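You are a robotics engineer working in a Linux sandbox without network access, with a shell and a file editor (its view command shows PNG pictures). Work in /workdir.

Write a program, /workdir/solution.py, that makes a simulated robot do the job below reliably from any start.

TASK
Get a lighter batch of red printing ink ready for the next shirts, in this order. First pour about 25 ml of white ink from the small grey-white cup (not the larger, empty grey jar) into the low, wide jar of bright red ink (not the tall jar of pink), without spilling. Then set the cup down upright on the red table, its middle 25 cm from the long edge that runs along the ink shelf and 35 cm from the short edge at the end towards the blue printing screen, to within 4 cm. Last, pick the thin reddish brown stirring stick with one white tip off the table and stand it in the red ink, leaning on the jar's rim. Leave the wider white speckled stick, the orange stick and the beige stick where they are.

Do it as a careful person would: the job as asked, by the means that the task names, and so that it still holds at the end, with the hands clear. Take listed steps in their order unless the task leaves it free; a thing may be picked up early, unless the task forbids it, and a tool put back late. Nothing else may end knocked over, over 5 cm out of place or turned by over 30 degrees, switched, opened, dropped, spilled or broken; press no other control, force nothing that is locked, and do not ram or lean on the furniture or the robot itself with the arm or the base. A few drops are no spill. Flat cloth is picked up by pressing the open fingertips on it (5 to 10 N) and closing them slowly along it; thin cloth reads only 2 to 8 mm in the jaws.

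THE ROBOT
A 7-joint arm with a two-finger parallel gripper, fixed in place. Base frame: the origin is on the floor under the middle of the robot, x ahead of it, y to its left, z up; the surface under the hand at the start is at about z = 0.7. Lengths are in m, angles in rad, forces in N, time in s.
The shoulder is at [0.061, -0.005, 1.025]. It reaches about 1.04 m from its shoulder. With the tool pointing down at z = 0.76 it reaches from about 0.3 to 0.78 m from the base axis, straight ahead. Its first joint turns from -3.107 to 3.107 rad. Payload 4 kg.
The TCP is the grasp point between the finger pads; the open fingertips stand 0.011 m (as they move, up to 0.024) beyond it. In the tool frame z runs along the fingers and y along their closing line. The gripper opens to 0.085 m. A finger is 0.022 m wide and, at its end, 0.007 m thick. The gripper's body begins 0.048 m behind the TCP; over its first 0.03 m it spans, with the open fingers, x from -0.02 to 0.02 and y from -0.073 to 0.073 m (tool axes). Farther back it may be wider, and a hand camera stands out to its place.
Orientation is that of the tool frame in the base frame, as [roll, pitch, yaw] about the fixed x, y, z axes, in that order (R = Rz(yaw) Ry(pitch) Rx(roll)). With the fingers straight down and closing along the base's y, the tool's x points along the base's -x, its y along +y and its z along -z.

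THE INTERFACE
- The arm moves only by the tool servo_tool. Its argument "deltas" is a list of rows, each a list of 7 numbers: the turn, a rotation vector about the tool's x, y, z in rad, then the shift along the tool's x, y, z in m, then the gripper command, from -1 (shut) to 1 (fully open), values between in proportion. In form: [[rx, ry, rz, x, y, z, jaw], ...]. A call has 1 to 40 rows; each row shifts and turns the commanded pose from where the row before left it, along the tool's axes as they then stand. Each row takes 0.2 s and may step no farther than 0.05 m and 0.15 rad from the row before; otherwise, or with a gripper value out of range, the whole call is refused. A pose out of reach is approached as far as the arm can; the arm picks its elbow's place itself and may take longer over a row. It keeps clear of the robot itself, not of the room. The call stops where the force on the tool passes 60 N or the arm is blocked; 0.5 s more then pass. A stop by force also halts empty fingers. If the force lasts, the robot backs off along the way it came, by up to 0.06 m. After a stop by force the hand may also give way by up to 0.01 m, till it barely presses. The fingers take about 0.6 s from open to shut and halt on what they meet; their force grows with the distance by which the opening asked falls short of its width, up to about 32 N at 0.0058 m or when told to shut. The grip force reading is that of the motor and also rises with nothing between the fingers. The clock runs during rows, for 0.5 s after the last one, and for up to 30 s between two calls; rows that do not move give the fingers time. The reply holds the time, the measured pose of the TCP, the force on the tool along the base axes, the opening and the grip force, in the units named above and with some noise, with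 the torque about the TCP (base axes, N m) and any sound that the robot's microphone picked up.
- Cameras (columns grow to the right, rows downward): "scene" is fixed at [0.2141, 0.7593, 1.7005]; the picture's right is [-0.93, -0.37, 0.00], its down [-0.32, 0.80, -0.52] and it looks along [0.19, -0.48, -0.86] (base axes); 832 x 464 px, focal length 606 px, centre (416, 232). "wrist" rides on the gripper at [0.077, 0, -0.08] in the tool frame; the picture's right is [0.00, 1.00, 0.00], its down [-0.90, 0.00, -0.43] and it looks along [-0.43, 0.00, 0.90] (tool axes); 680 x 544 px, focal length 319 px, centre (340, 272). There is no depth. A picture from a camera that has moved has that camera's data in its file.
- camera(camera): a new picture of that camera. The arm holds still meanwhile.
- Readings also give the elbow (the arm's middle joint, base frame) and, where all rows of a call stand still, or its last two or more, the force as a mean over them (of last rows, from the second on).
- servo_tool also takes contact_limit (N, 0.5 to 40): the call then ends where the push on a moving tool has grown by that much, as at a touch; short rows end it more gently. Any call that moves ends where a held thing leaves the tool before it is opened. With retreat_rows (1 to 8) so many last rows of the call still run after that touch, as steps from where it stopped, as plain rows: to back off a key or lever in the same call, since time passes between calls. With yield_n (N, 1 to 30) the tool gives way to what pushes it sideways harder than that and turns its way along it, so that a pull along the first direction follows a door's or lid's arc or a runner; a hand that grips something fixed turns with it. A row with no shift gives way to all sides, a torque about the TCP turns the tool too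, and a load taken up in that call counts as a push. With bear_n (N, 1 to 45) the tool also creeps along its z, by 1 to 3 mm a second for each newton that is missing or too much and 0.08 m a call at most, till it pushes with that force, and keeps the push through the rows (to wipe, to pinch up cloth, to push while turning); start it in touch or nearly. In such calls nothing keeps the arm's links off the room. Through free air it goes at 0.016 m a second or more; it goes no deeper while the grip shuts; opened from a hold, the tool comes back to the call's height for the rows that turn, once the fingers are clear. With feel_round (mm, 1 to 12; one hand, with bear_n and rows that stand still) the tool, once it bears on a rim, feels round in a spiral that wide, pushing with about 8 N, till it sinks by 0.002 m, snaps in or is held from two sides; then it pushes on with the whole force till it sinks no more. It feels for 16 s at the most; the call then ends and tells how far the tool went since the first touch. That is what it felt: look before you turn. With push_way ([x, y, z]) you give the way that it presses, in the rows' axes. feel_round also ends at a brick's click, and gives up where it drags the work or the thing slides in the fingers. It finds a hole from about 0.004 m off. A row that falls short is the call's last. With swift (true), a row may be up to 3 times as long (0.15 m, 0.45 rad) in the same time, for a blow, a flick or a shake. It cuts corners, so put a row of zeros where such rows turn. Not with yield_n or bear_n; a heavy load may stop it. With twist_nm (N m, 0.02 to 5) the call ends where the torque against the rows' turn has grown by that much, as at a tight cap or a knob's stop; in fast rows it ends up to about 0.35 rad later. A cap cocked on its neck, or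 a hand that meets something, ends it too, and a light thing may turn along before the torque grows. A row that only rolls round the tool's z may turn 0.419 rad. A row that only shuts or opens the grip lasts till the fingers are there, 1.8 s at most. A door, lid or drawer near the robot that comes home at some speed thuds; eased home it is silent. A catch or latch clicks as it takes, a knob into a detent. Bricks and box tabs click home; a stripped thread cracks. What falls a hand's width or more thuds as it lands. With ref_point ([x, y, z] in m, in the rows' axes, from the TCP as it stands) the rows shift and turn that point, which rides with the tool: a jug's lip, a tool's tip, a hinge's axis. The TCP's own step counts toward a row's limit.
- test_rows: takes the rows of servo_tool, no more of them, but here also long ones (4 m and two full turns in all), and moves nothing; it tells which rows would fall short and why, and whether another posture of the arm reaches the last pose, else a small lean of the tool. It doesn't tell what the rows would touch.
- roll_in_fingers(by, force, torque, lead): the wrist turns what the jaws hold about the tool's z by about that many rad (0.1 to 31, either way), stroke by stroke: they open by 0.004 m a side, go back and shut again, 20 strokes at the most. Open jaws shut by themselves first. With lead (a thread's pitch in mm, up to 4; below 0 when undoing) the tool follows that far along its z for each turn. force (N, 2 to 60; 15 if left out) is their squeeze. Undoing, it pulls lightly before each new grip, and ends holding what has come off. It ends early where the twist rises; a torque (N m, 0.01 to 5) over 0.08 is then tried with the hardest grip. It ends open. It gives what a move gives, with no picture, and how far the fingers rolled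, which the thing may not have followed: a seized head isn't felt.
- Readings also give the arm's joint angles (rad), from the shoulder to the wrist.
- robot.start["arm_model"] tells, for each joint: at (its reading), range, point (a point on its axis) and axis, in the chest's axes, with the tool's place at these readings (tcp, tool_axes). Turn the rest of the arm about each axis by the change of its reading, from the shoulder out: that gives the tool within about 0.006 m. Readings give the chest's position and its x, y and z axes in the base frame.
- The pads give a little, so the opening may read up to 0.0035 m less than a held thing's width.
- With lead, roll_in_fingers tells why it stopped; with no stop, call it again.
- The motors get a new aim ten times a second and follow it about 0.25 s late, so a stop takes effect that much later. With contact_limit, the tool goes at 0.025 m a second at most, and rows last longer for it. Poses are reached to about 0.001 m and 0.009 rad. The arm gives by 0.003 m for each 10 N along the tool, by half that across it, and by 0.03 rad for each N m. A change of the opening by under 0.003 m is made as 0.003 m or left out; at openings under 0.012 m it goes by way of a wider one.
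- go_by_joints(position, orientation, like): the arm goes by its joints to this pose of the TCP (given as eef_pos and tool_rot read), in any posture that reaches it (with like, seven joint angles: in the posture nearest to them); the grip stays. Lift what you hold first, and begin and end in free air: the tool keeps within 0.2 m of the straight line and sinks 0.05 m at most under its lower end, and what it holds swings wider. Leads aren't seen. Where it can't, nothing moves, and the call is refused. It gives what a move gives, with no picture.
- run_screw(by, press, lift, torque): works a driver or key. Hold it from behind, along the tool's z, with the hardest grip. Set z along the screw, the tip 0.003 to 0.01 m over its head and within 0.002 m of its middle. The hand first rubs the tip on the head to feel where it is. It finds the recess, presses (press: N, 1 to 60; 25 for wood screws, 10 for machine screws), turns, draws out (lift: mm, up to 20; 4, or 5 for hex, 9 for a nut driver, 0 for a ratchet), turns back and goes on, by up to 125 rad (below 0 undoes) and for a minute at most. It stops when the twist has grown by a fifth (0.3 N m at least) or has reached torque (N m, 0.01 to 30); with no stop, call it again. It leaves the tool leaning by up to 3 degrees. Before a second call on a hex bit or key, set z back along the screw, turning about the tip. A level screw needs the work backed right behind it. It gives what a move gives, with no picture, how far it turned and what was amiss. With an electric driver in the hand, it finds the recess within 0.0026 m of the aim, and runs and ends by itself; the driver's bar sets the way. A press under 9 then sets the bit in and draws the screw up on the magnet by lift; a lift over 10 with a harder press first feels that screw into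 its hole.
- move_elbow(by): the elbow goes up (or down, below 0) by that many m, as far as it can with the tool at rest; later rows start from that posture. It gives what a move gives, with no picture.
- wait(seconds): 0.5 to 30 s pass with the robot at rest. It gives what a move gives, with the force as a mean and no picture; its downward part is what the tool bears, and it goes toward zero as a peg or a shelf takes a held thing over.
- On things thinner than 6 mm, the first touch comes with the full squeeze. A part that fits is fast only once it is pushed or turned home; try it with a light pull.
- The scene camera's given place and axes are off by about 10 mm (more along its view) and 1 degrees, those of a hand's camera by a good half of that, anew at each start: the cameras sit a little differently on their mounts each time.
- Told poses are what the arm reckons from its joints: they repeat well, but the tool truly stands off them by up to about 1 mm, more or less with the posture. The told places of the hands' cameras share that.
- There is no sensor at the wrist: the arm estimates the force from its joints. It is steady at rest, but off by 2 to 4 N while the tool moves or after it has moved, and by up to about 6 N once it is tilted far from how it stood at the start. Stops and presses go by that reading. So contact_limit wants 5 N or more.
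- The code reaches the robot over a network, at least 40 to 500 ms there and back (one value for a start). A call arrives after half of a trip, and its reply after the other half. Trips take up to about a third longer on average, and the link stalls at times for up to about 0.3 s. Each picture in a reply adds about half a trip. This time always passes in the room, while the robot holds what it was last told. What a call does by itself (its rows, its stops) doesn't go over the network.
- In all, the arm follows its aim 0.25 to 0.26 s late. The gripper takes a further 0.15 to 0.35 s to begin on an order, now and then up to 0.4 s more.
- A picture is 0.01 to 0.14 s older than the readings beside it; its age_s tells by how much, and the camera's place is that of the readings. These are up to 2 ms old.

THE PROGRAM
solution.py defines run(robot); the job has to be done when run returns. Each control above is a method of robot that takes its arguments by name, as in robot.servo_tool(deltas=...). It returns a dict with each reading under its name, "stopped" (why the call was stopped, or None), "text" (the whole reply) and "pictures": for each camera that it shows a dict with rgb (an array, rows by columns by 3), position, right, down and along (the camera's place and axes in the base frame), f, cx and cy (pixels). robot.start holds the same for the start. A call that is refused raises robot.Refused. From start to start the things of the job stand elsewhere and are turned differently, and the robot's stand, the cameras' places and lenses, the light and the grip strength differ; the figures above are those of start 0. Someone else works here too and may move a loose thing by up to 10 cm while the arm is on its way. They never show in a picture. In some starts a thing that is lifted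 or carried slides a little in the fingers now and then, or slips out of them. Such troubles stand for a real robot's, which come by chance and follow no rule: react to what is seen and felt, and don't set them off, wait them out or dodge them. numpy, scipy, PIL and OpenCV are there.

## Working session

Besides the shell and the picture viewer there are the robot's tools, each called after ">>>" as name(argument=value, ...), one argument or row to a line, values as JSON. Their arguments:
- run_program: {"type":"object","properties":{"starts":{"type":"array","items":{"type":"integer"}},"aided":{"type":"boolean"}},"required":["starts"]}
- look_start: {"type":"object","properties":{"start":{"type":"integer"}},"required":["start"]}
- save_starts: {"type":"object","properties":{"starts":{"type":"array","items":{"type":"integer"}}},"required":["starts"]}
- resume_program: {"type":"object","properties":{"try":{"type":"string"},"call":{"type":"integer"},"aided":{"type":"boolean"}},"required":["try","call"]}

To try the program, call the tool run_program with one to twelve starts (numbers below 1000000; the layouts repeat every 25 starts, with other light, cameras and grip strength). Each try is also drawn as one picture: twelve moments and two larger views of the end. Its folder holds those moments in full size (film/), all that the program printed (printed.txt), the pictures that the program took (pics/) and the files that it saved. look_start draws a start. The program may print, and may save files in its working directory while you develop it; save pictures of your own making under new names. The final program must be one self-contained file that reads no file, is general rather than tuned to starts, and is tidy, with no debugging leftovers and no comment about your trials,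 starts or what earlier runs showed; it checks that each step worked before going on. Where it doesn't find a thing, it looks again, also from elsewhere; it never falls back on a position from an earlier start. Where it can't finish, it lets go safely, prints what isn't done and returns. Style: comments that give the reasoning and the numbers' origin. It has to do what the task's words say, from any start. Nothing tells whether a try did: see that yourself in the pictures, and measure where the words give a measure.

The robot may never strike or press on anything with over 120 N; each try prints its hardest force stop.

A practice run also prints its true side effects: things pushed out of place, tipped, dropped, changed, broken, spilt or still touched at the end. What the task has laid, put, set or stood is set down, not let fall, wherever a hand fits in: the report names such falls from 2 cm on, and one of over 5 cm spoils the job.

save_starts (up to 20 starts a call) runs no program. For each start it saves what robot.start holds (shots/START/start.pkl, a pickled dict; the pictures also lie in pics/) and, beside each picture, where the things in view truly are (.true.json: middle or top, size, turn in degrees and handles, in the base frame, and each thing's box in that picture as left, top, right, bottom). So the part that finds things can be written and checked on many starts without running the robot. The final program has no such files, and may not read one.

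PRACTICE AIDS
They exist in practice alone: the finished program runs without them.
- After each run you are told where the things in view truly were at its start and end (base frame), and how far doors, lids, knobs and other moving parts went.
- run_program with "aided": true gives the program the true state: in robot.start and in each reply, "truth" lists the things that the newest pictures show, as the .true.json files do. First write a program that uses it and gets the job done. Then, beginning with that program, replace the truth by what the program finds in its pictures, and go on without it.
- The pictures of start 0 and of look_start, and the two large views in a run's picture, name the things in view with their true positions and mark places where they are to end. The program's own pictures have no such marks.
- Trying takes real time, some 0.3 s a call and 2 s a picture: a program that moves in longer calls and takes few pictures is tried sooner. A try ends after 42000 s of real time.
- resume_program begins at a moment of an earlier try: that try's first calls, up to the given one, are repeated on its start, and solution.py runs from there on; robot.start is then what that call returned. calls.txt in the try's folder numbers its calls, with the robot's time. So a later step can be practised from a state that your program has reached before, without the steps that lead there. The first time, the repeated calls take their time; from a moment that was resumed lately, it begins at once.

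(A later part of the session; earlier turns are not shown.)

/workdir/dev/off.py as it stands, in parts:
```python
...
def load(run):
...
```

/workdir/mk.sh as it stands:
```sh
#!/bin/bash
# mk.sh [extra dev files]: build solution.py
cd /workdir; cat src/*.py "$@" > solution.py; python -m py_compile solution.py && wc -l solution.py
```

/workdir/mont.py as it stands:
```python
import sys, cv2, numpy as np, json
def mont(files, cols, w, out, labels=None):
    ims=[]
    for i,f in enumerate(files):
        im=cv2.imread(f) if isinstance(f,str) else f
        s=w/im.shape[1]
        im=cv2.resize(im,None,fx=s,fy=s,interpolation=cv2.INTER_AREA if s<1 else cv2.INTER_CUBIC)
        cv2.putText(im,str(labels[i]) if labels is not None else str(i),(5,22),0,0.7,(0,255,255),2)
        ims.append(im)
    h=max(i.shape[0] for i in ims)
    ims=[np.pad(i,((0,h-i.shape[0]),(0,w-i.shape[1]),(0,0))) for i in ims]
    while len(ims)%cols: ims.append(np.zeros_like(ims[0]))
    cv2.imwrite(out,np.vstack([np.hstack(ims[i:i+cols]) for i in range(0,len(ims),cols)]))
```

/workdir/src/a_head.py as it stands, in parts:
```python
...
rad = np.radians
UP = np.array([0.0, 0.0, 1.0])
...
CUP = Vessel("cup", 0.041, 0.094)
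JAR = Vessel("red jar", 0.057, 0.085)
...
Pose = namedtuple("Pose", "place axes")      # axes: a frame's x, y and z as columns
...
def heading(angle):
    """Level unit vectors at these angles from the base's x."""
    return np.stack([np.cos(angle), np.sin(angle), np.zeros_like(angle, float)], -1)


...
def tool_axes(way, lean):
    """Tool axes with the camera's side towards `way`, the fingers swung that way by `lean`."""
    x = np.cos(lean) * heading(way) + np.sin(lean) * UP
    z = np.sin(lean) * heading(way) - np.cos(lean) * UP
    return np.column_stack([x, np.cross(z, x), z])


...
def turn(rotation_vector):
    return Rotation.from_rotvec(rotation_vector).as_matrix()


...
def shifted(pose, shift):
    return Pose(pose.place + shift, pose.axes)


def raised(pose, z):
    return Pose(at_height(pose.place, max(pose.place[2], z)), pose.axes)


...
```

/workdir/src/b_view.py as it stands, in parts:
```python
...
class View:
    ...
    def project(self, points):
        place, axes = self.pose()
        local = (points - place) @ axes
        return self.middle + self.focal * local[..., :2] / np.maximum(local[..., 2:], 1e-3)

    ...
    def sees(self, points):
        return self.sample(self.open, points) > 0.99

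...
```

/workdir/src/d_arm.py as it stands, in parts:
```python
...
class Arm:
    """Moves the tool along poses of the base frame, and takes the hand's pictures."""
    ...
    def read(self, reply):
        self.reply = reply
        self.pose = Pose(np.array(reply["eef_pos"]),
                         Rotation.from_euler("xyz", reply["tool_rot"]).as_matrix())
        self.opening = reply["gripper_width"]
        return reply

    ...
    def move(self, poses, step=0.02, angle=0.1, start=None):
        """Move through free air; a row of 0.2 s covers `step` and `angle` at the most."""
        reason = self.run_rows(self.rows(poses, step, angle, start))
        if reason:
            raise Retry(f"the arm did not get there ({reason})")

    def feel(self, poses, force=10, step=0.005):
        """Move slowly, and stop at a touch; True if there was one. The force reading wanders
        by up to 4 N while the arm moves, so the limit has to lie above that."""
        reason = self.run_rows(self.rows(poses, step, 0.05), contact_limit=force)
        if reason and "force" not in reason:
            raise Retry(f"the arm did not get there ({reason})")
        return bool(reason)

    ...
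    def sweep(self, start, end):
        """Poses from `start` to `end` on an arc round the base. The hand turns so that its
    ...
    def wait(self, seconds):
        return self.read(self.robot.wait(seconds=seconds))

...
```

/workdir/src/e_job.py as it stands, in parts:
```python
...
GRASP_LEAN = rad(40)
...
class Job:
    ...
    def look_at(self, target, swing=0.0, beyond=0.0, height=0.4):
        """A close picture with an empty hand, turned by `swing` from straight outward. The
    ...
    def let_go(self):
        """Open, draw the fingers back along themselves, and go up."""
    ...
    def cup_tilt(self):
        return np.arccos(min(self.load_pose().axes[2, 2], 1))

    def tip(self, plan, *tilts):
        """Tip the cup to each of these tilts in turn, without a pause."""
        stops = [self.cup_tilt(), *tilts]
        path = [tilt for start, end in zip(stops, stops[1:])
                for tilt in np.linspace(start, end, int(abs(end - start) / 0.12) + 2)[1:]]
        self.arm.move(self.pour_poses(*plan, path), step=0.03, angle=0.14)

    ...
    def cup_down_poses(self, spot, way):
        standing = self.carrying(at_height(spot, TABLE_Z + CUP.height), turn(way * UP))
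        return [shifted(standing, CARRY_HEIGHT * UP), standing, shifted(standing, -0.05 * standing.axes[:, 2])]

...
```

```bash
cd /workdir && cat > t69.py <<'EOF'
exec(open('dev/off.py').read())
from mont import mont
ims=[];lab=[]
for run in sys.argv[1:]:
    V,S,m=load(run)
    d=[v for v in V if 'drain' in v.tag][-4:]+[v for v in V if 'set_cup_down/check_cup' in v.tag][:2]
    for v in (d+d[-1:]*2)[:6]:
        im=(255*(v.rgb[130:430,190:490,::-1]/255)**0.7).astype(np.uint8).copy()
        ims.append(im); lab.append(f"{run[1:3]} {run[9:]} {v.read['t']}")
mont(ims,6,320,'v/m.png',lab)
EOF
python t69.py 023_start127 022_start127 022_start130 023_start130 021_start108
```

```text
(no output)
```

View /workdir/v/m.png

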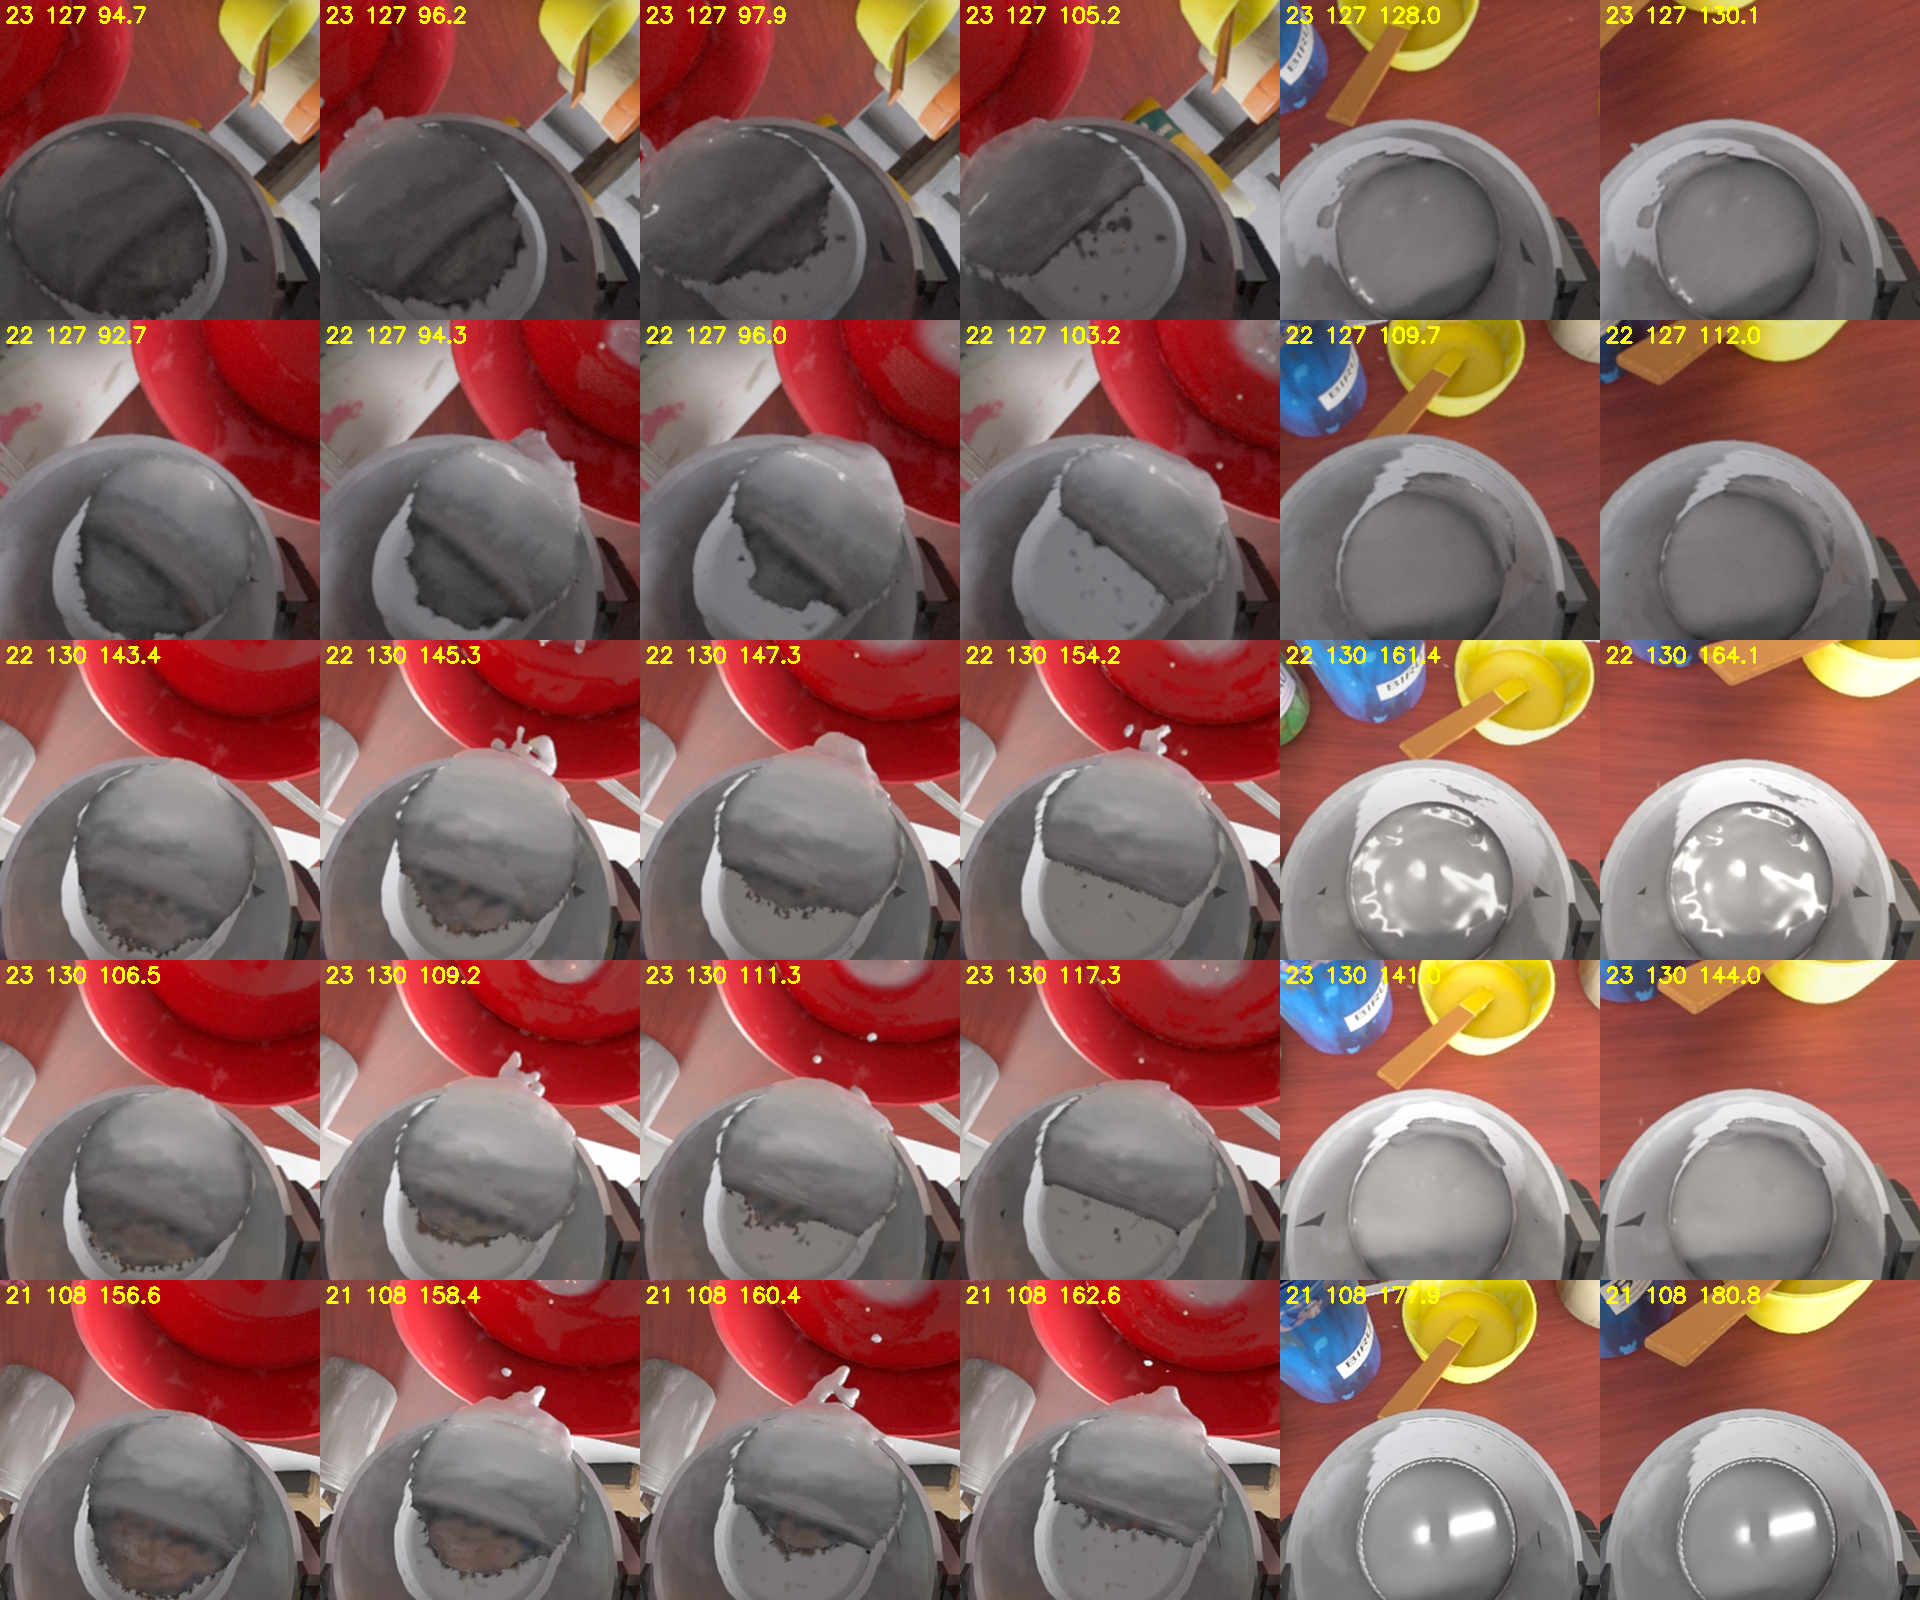

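```bash
cd /workdir && cat > t70.py <<'EOF'
exec(open('dev/off.py').read())
from mont import mont
ims=[];lab=[]
for run in sys.argv[1:]:
    V,S,m=load(run)
    i=[k for k,v in enumerate(V) if 'set_cup_down/check_cup' in v.tag][-1]
    T={t['name']:t for w in V for t in (w.truth or [])}
    c=np.array(T['white mixing cup']['centre'])-[0,0,0.02]
    n=0
    for v in V[i+1:]:
        if not v.sees(c[None,None])[0,0] or n==4: continue
        p=np.clip(v.project(c).astype(int),[80,80],[600,464]); n+=1
        ims.append((255*(v.rgb[p[1]-80:p[1]+80,p[0]-80:p[0]+80,::-1]/255)**0.8).astype(np.uint8).copy()); lab.append(f"{run[1:3]} {run[9:]} {v.read['t']}")
    while len(ims)%4: ims.append(ims[-1]*0); lab.append('')
mont(ims,4,400,'v/m.png',lab)
EOF
python t70.py 023_start127 022_start130 023_start111; ls runs/023_start127/film
```

```text
00_0s.png
01_14s.png
02_31s.png
03_49s.png
04_64s.png
05_77s.png
06_90s.png
07_105s.png
08_130s.png
09_160s.png
10_182s.png
11_196s.png
```

View /workdir/v/m.png

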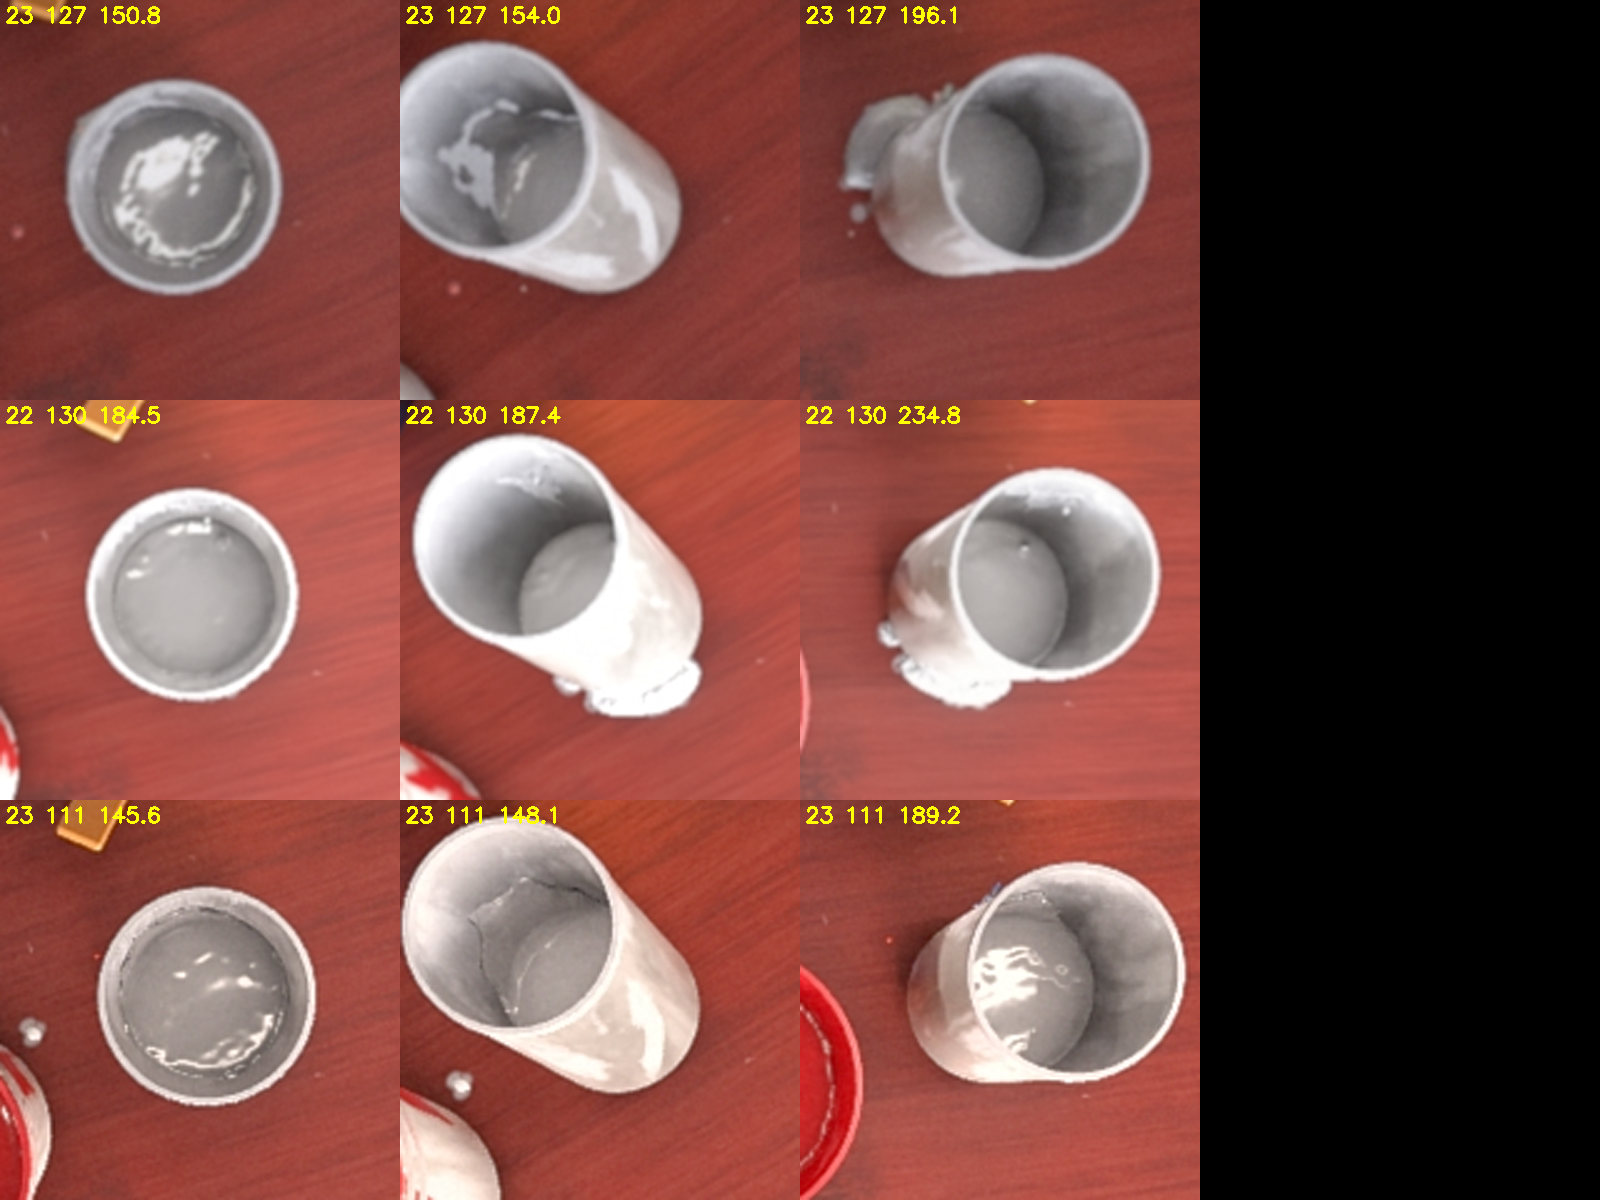

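```bash
cd /workdir && cat > t71.py <<'EOF'
exec(open('dev/off.py').read())
from mont import mont
ims=[];lab=[]
for run in sys.argv[1:]:
    V,S,m=load(run); L=pickle.load(open(f'runs/{run}/log.pkl','rb'))
    tt=[(d['t'],[t for t in d['truth'] if t['name']=='white mixing cup']) for _,d in L if 't' in d and d.get('truth')]
    tt=[(t,c[0]['centre']) for t,c in tt if c]
    for f in sorted(glob.glob(f'runs/{run}/film/*.png'))[6:]:
        t=float(f.split('_')[-1][:-5]); im=cv2.imread(f)
        c=np.array(min(tt,key=lambda x:abs(x[0]-t))[1]); s=im.shape[1]/832
        p=(S[0].project(c)*s).astype(int); h=int(50*s)
        ims.append(im[max(p[1]-h,0):p[1]+h,p[0]-h:p[0]+h].copy()); lab.append(f'{run[1:3]} {run[9:]} {t}')
print(im.shape)
mont(ims,6,320,'v/m.png',lab)
EOF
python t71.py 023_start127 022_start130 023_start111 021_start108 022_start111; grep -h "choose: ('\(pour\|set\)" runs/022_start130/trace.txt runs/023_start111/trace.txt runs/023_start106/trace.txt| cut -c1-100
```

```text
(400, 640, 3)
[133.8] choose: ('pour', [3, -20], 'az', 46, 'room', 30.0, 'stretch', 0.0)
[158.0] choose: ('set the cup down', [[-6.5, -11.3, 0.0], 50], 'az', 30, 'room', 30.6, 'stretch', 0.
[85.6] choose: ('pour', [-23, -20], 'az', 40, 'room', 29.1, 'stretch', 0.0)
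[122.9] choose: ('set the cup down', [[6.5, -11.3, 0.0], 77], 'az', 27, 'room', 28.6, 'stretch', 0.0
[94.1] choose: ('pour', [-58, 0], 'az', -5, 'room', 42.5, 'stretch', 0.0)
[134.2] choose: ('set the cup down', [[-13.0, 0.0, 0.0], -20], 'az', -20, 'room', 35.5, 'stretch', 0
```

View /workdir/v/m.png

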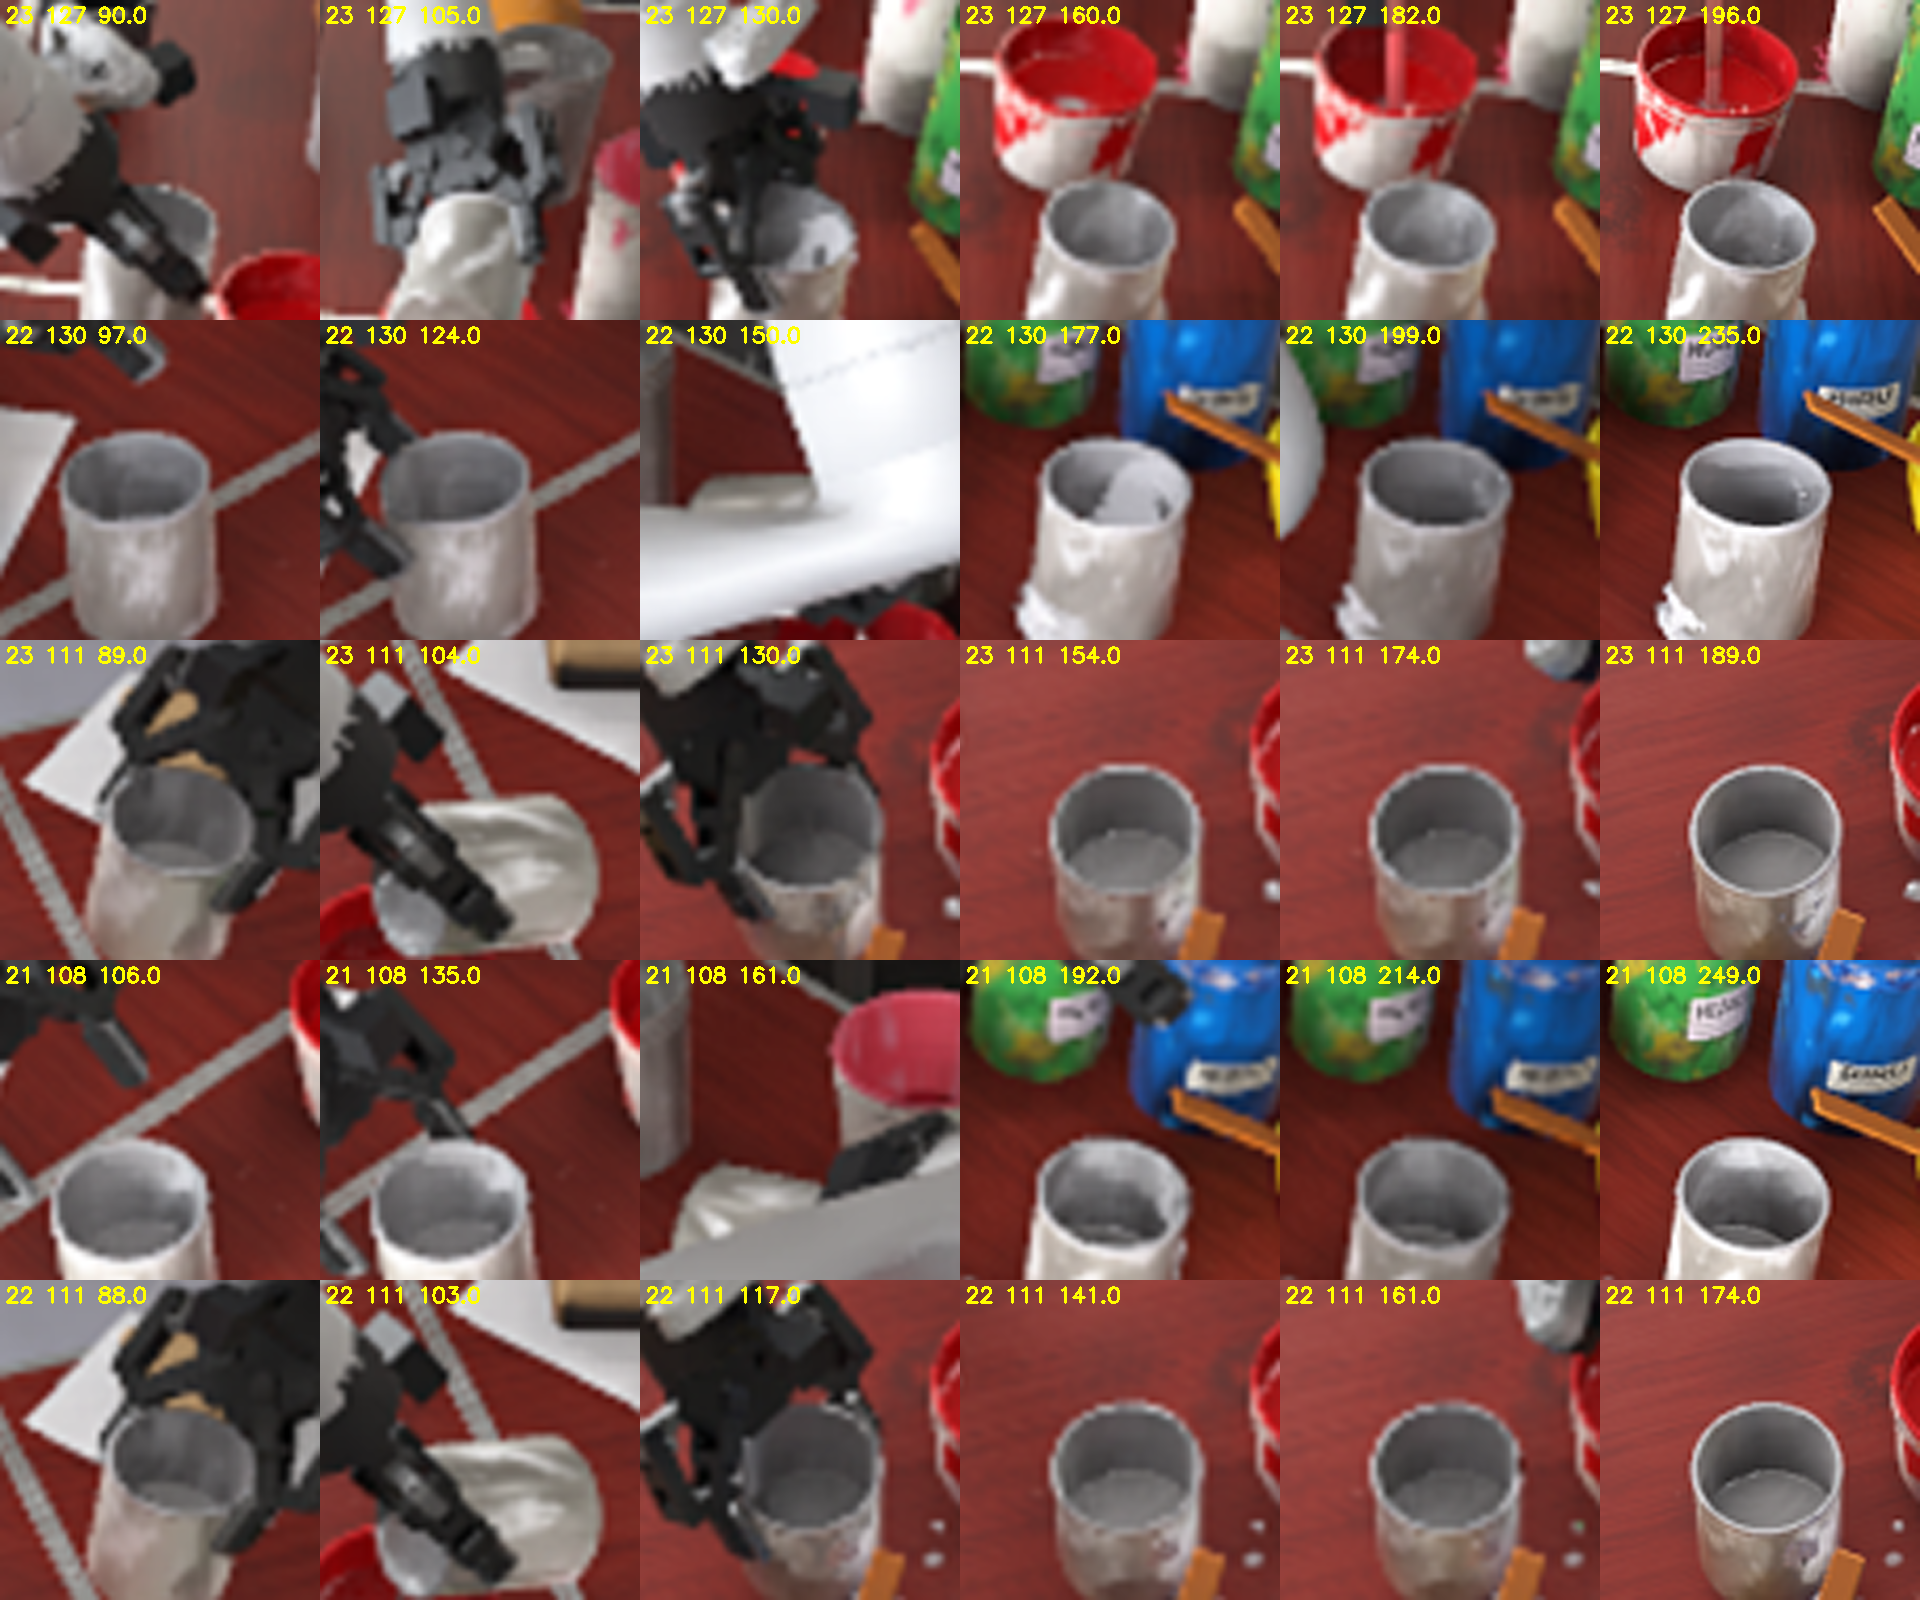

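```bash
cd /workdir && cat dev/x_dose.py
```

```text
LIP_AHEAD = 0.085
SIDES = rad([-45, 45])
def jar_match(*a): return 1
def white_share(*a): return 0.2
_confirm = Job.confirm
Job.confirm = lambda s, v, w: s.look() if (v is JAR and s.load is CUP) else _confirm(s, v, w)
_drain = Job.drain
def drain(job, plan, tilt):
    t0 = job.robot.t; r = _drain(job, plan, tilt)
    print('fill', round(job.fill, 1), 'aim', round(np.degrees(tilt), 1), 'tilt', round(np.degrees(job.cup_tilt()), 1), 'true', true_of(job, TN[CUP])['tilt'], 'dt', round(job.robot.t - t0, 1))
    return r
Job.drain = drain
def _run(robot):
    job = Job(robot); job.attempt(job.survey); job.attempt(job.pour)
    print('after', job.check_cup())
```

```bash
cd /workdir && grep -n "" runs/023_start127/calls.txt | sed -n 40,62p | tr '\n' ';'; grep calibrate runs/023_start127/trace.txt; cat runs/023_start127/pics/000_scene.json | head -c 600; cat > dev/x_drip.py <<'EOF'

import os
CASES = {127: dict(plan=rad([83, 40]), jar=[0.6235, 0.4088, 0.7844], hold=[0.5, 0.1, -22.3], swing=0, spot=[0.76, 0.30], way=rad(22))}
def mini(robot, case):
    c = CASES[case]
    job = Job.__new__(Job); arm = job.arm = Arm.__new__(Arm); job.robot = arm.robot = robot
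    arm.jaw = -1; arm.mount = np.zeros(6); arm.read(robot.start); arm.shoulder = np.array([0.061, 0, 1.025]); arm.hand_length = 0.3
    job.rims = {JAR: np.array(c['jar'])}; job.load = CUP; job.views = []
    job.hold = Pose(np.array(c['hold']) / 1e3, turn([0, rad(c['swing']), 0]) @ tool_axes(0, GRASP_LEAN))
    return job, c
def snap(job): job.robot.camera(camera='scene')
def finish(job, c):
    arm = job.arm
    above, standing, _ = job.cup_down_poses(np.array(c['spot']), c['way'])
    arm.move(arm.sweep(raised(arm.pose, above.place[2]), above)); snap(job)
    arm.move([shifted(standing, 0.02 * UP)], step=0.015); snap(job)
    arm.feel([shifted(standing, 0.01 * UP), shifted(standing, -0.012 * UP)], 6, 0.003); snap(job)
    job.let_go(); snap(job)
    job.look_at(np.array([*c['spot'], 0.7]) + 0.1 * heading(c['way'] + c['plan'][1]), height=0.3)
def _run(robot):
    job, c = mini(robot, CASE); plan = c['plan']
    print('tilt', np.degrees(job.cup_tilt()))
    shed(job, plan)
    job.tip(plan, 0); snap(job)
    finish(job, c)
EOF
cat > dev/y_a.py <<'EOF'
CASE = 127
def shed(job, plan):
    snap(job)
    job.tip(plan, rad(20)); snap(job)
    for s in (2, 4, 7):
        job.arm.wait(s); snap(job)
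EOF
./mk.sh dev/wrap.py dev/x_drip.py dev/y_a.py
```

```text
40:40 86.0 s test_rows;41:41 89.8 s servo_tool;42:42 89.9 s camera;43:43 90.2 s camera;44:44 93.0 s servo_tool;45:45 93.1 s camera;46:46 94.7 s servo_tool;47:47 94.8 s camera;48:48 96.2 s servo_tool;49:49 96.3 s camera;50:50 97.9 s servo_tool;51:51 98.0 s camera;52:52 99.5 s servo_tool;53:53 105.2 s wait;54:54 105.3 s camera;55:55 107.7 s servo_tool;56:56 123.3 s wait;57:57 124.5 s servo_tool;58:58 124.6 s test_rows;59:59 128.0 s servo_tool;60:60 128.0 s camera;61:61 130.1 s servo_tool;62:62 130.2 s camera;[49.4] calibrate: ('mount', [8.1, 0.9, -3.7], [-0.63, 0.41, 0.63], [1.0, 1.9, 0.1], [1.1, 2.4, -0.6])
{"position": [1.1646, -0.2698, 1.4537], "right": [0.5996, 0.8003, 0.0], "down": [0.5408, -0.4052, -0.7371], "along": [-0.5899, 0.442, -0.6758], "f": 473.9, "cx": 416.0, "cy": 232.0, "age_s": 0.04}1509 solution.py
```

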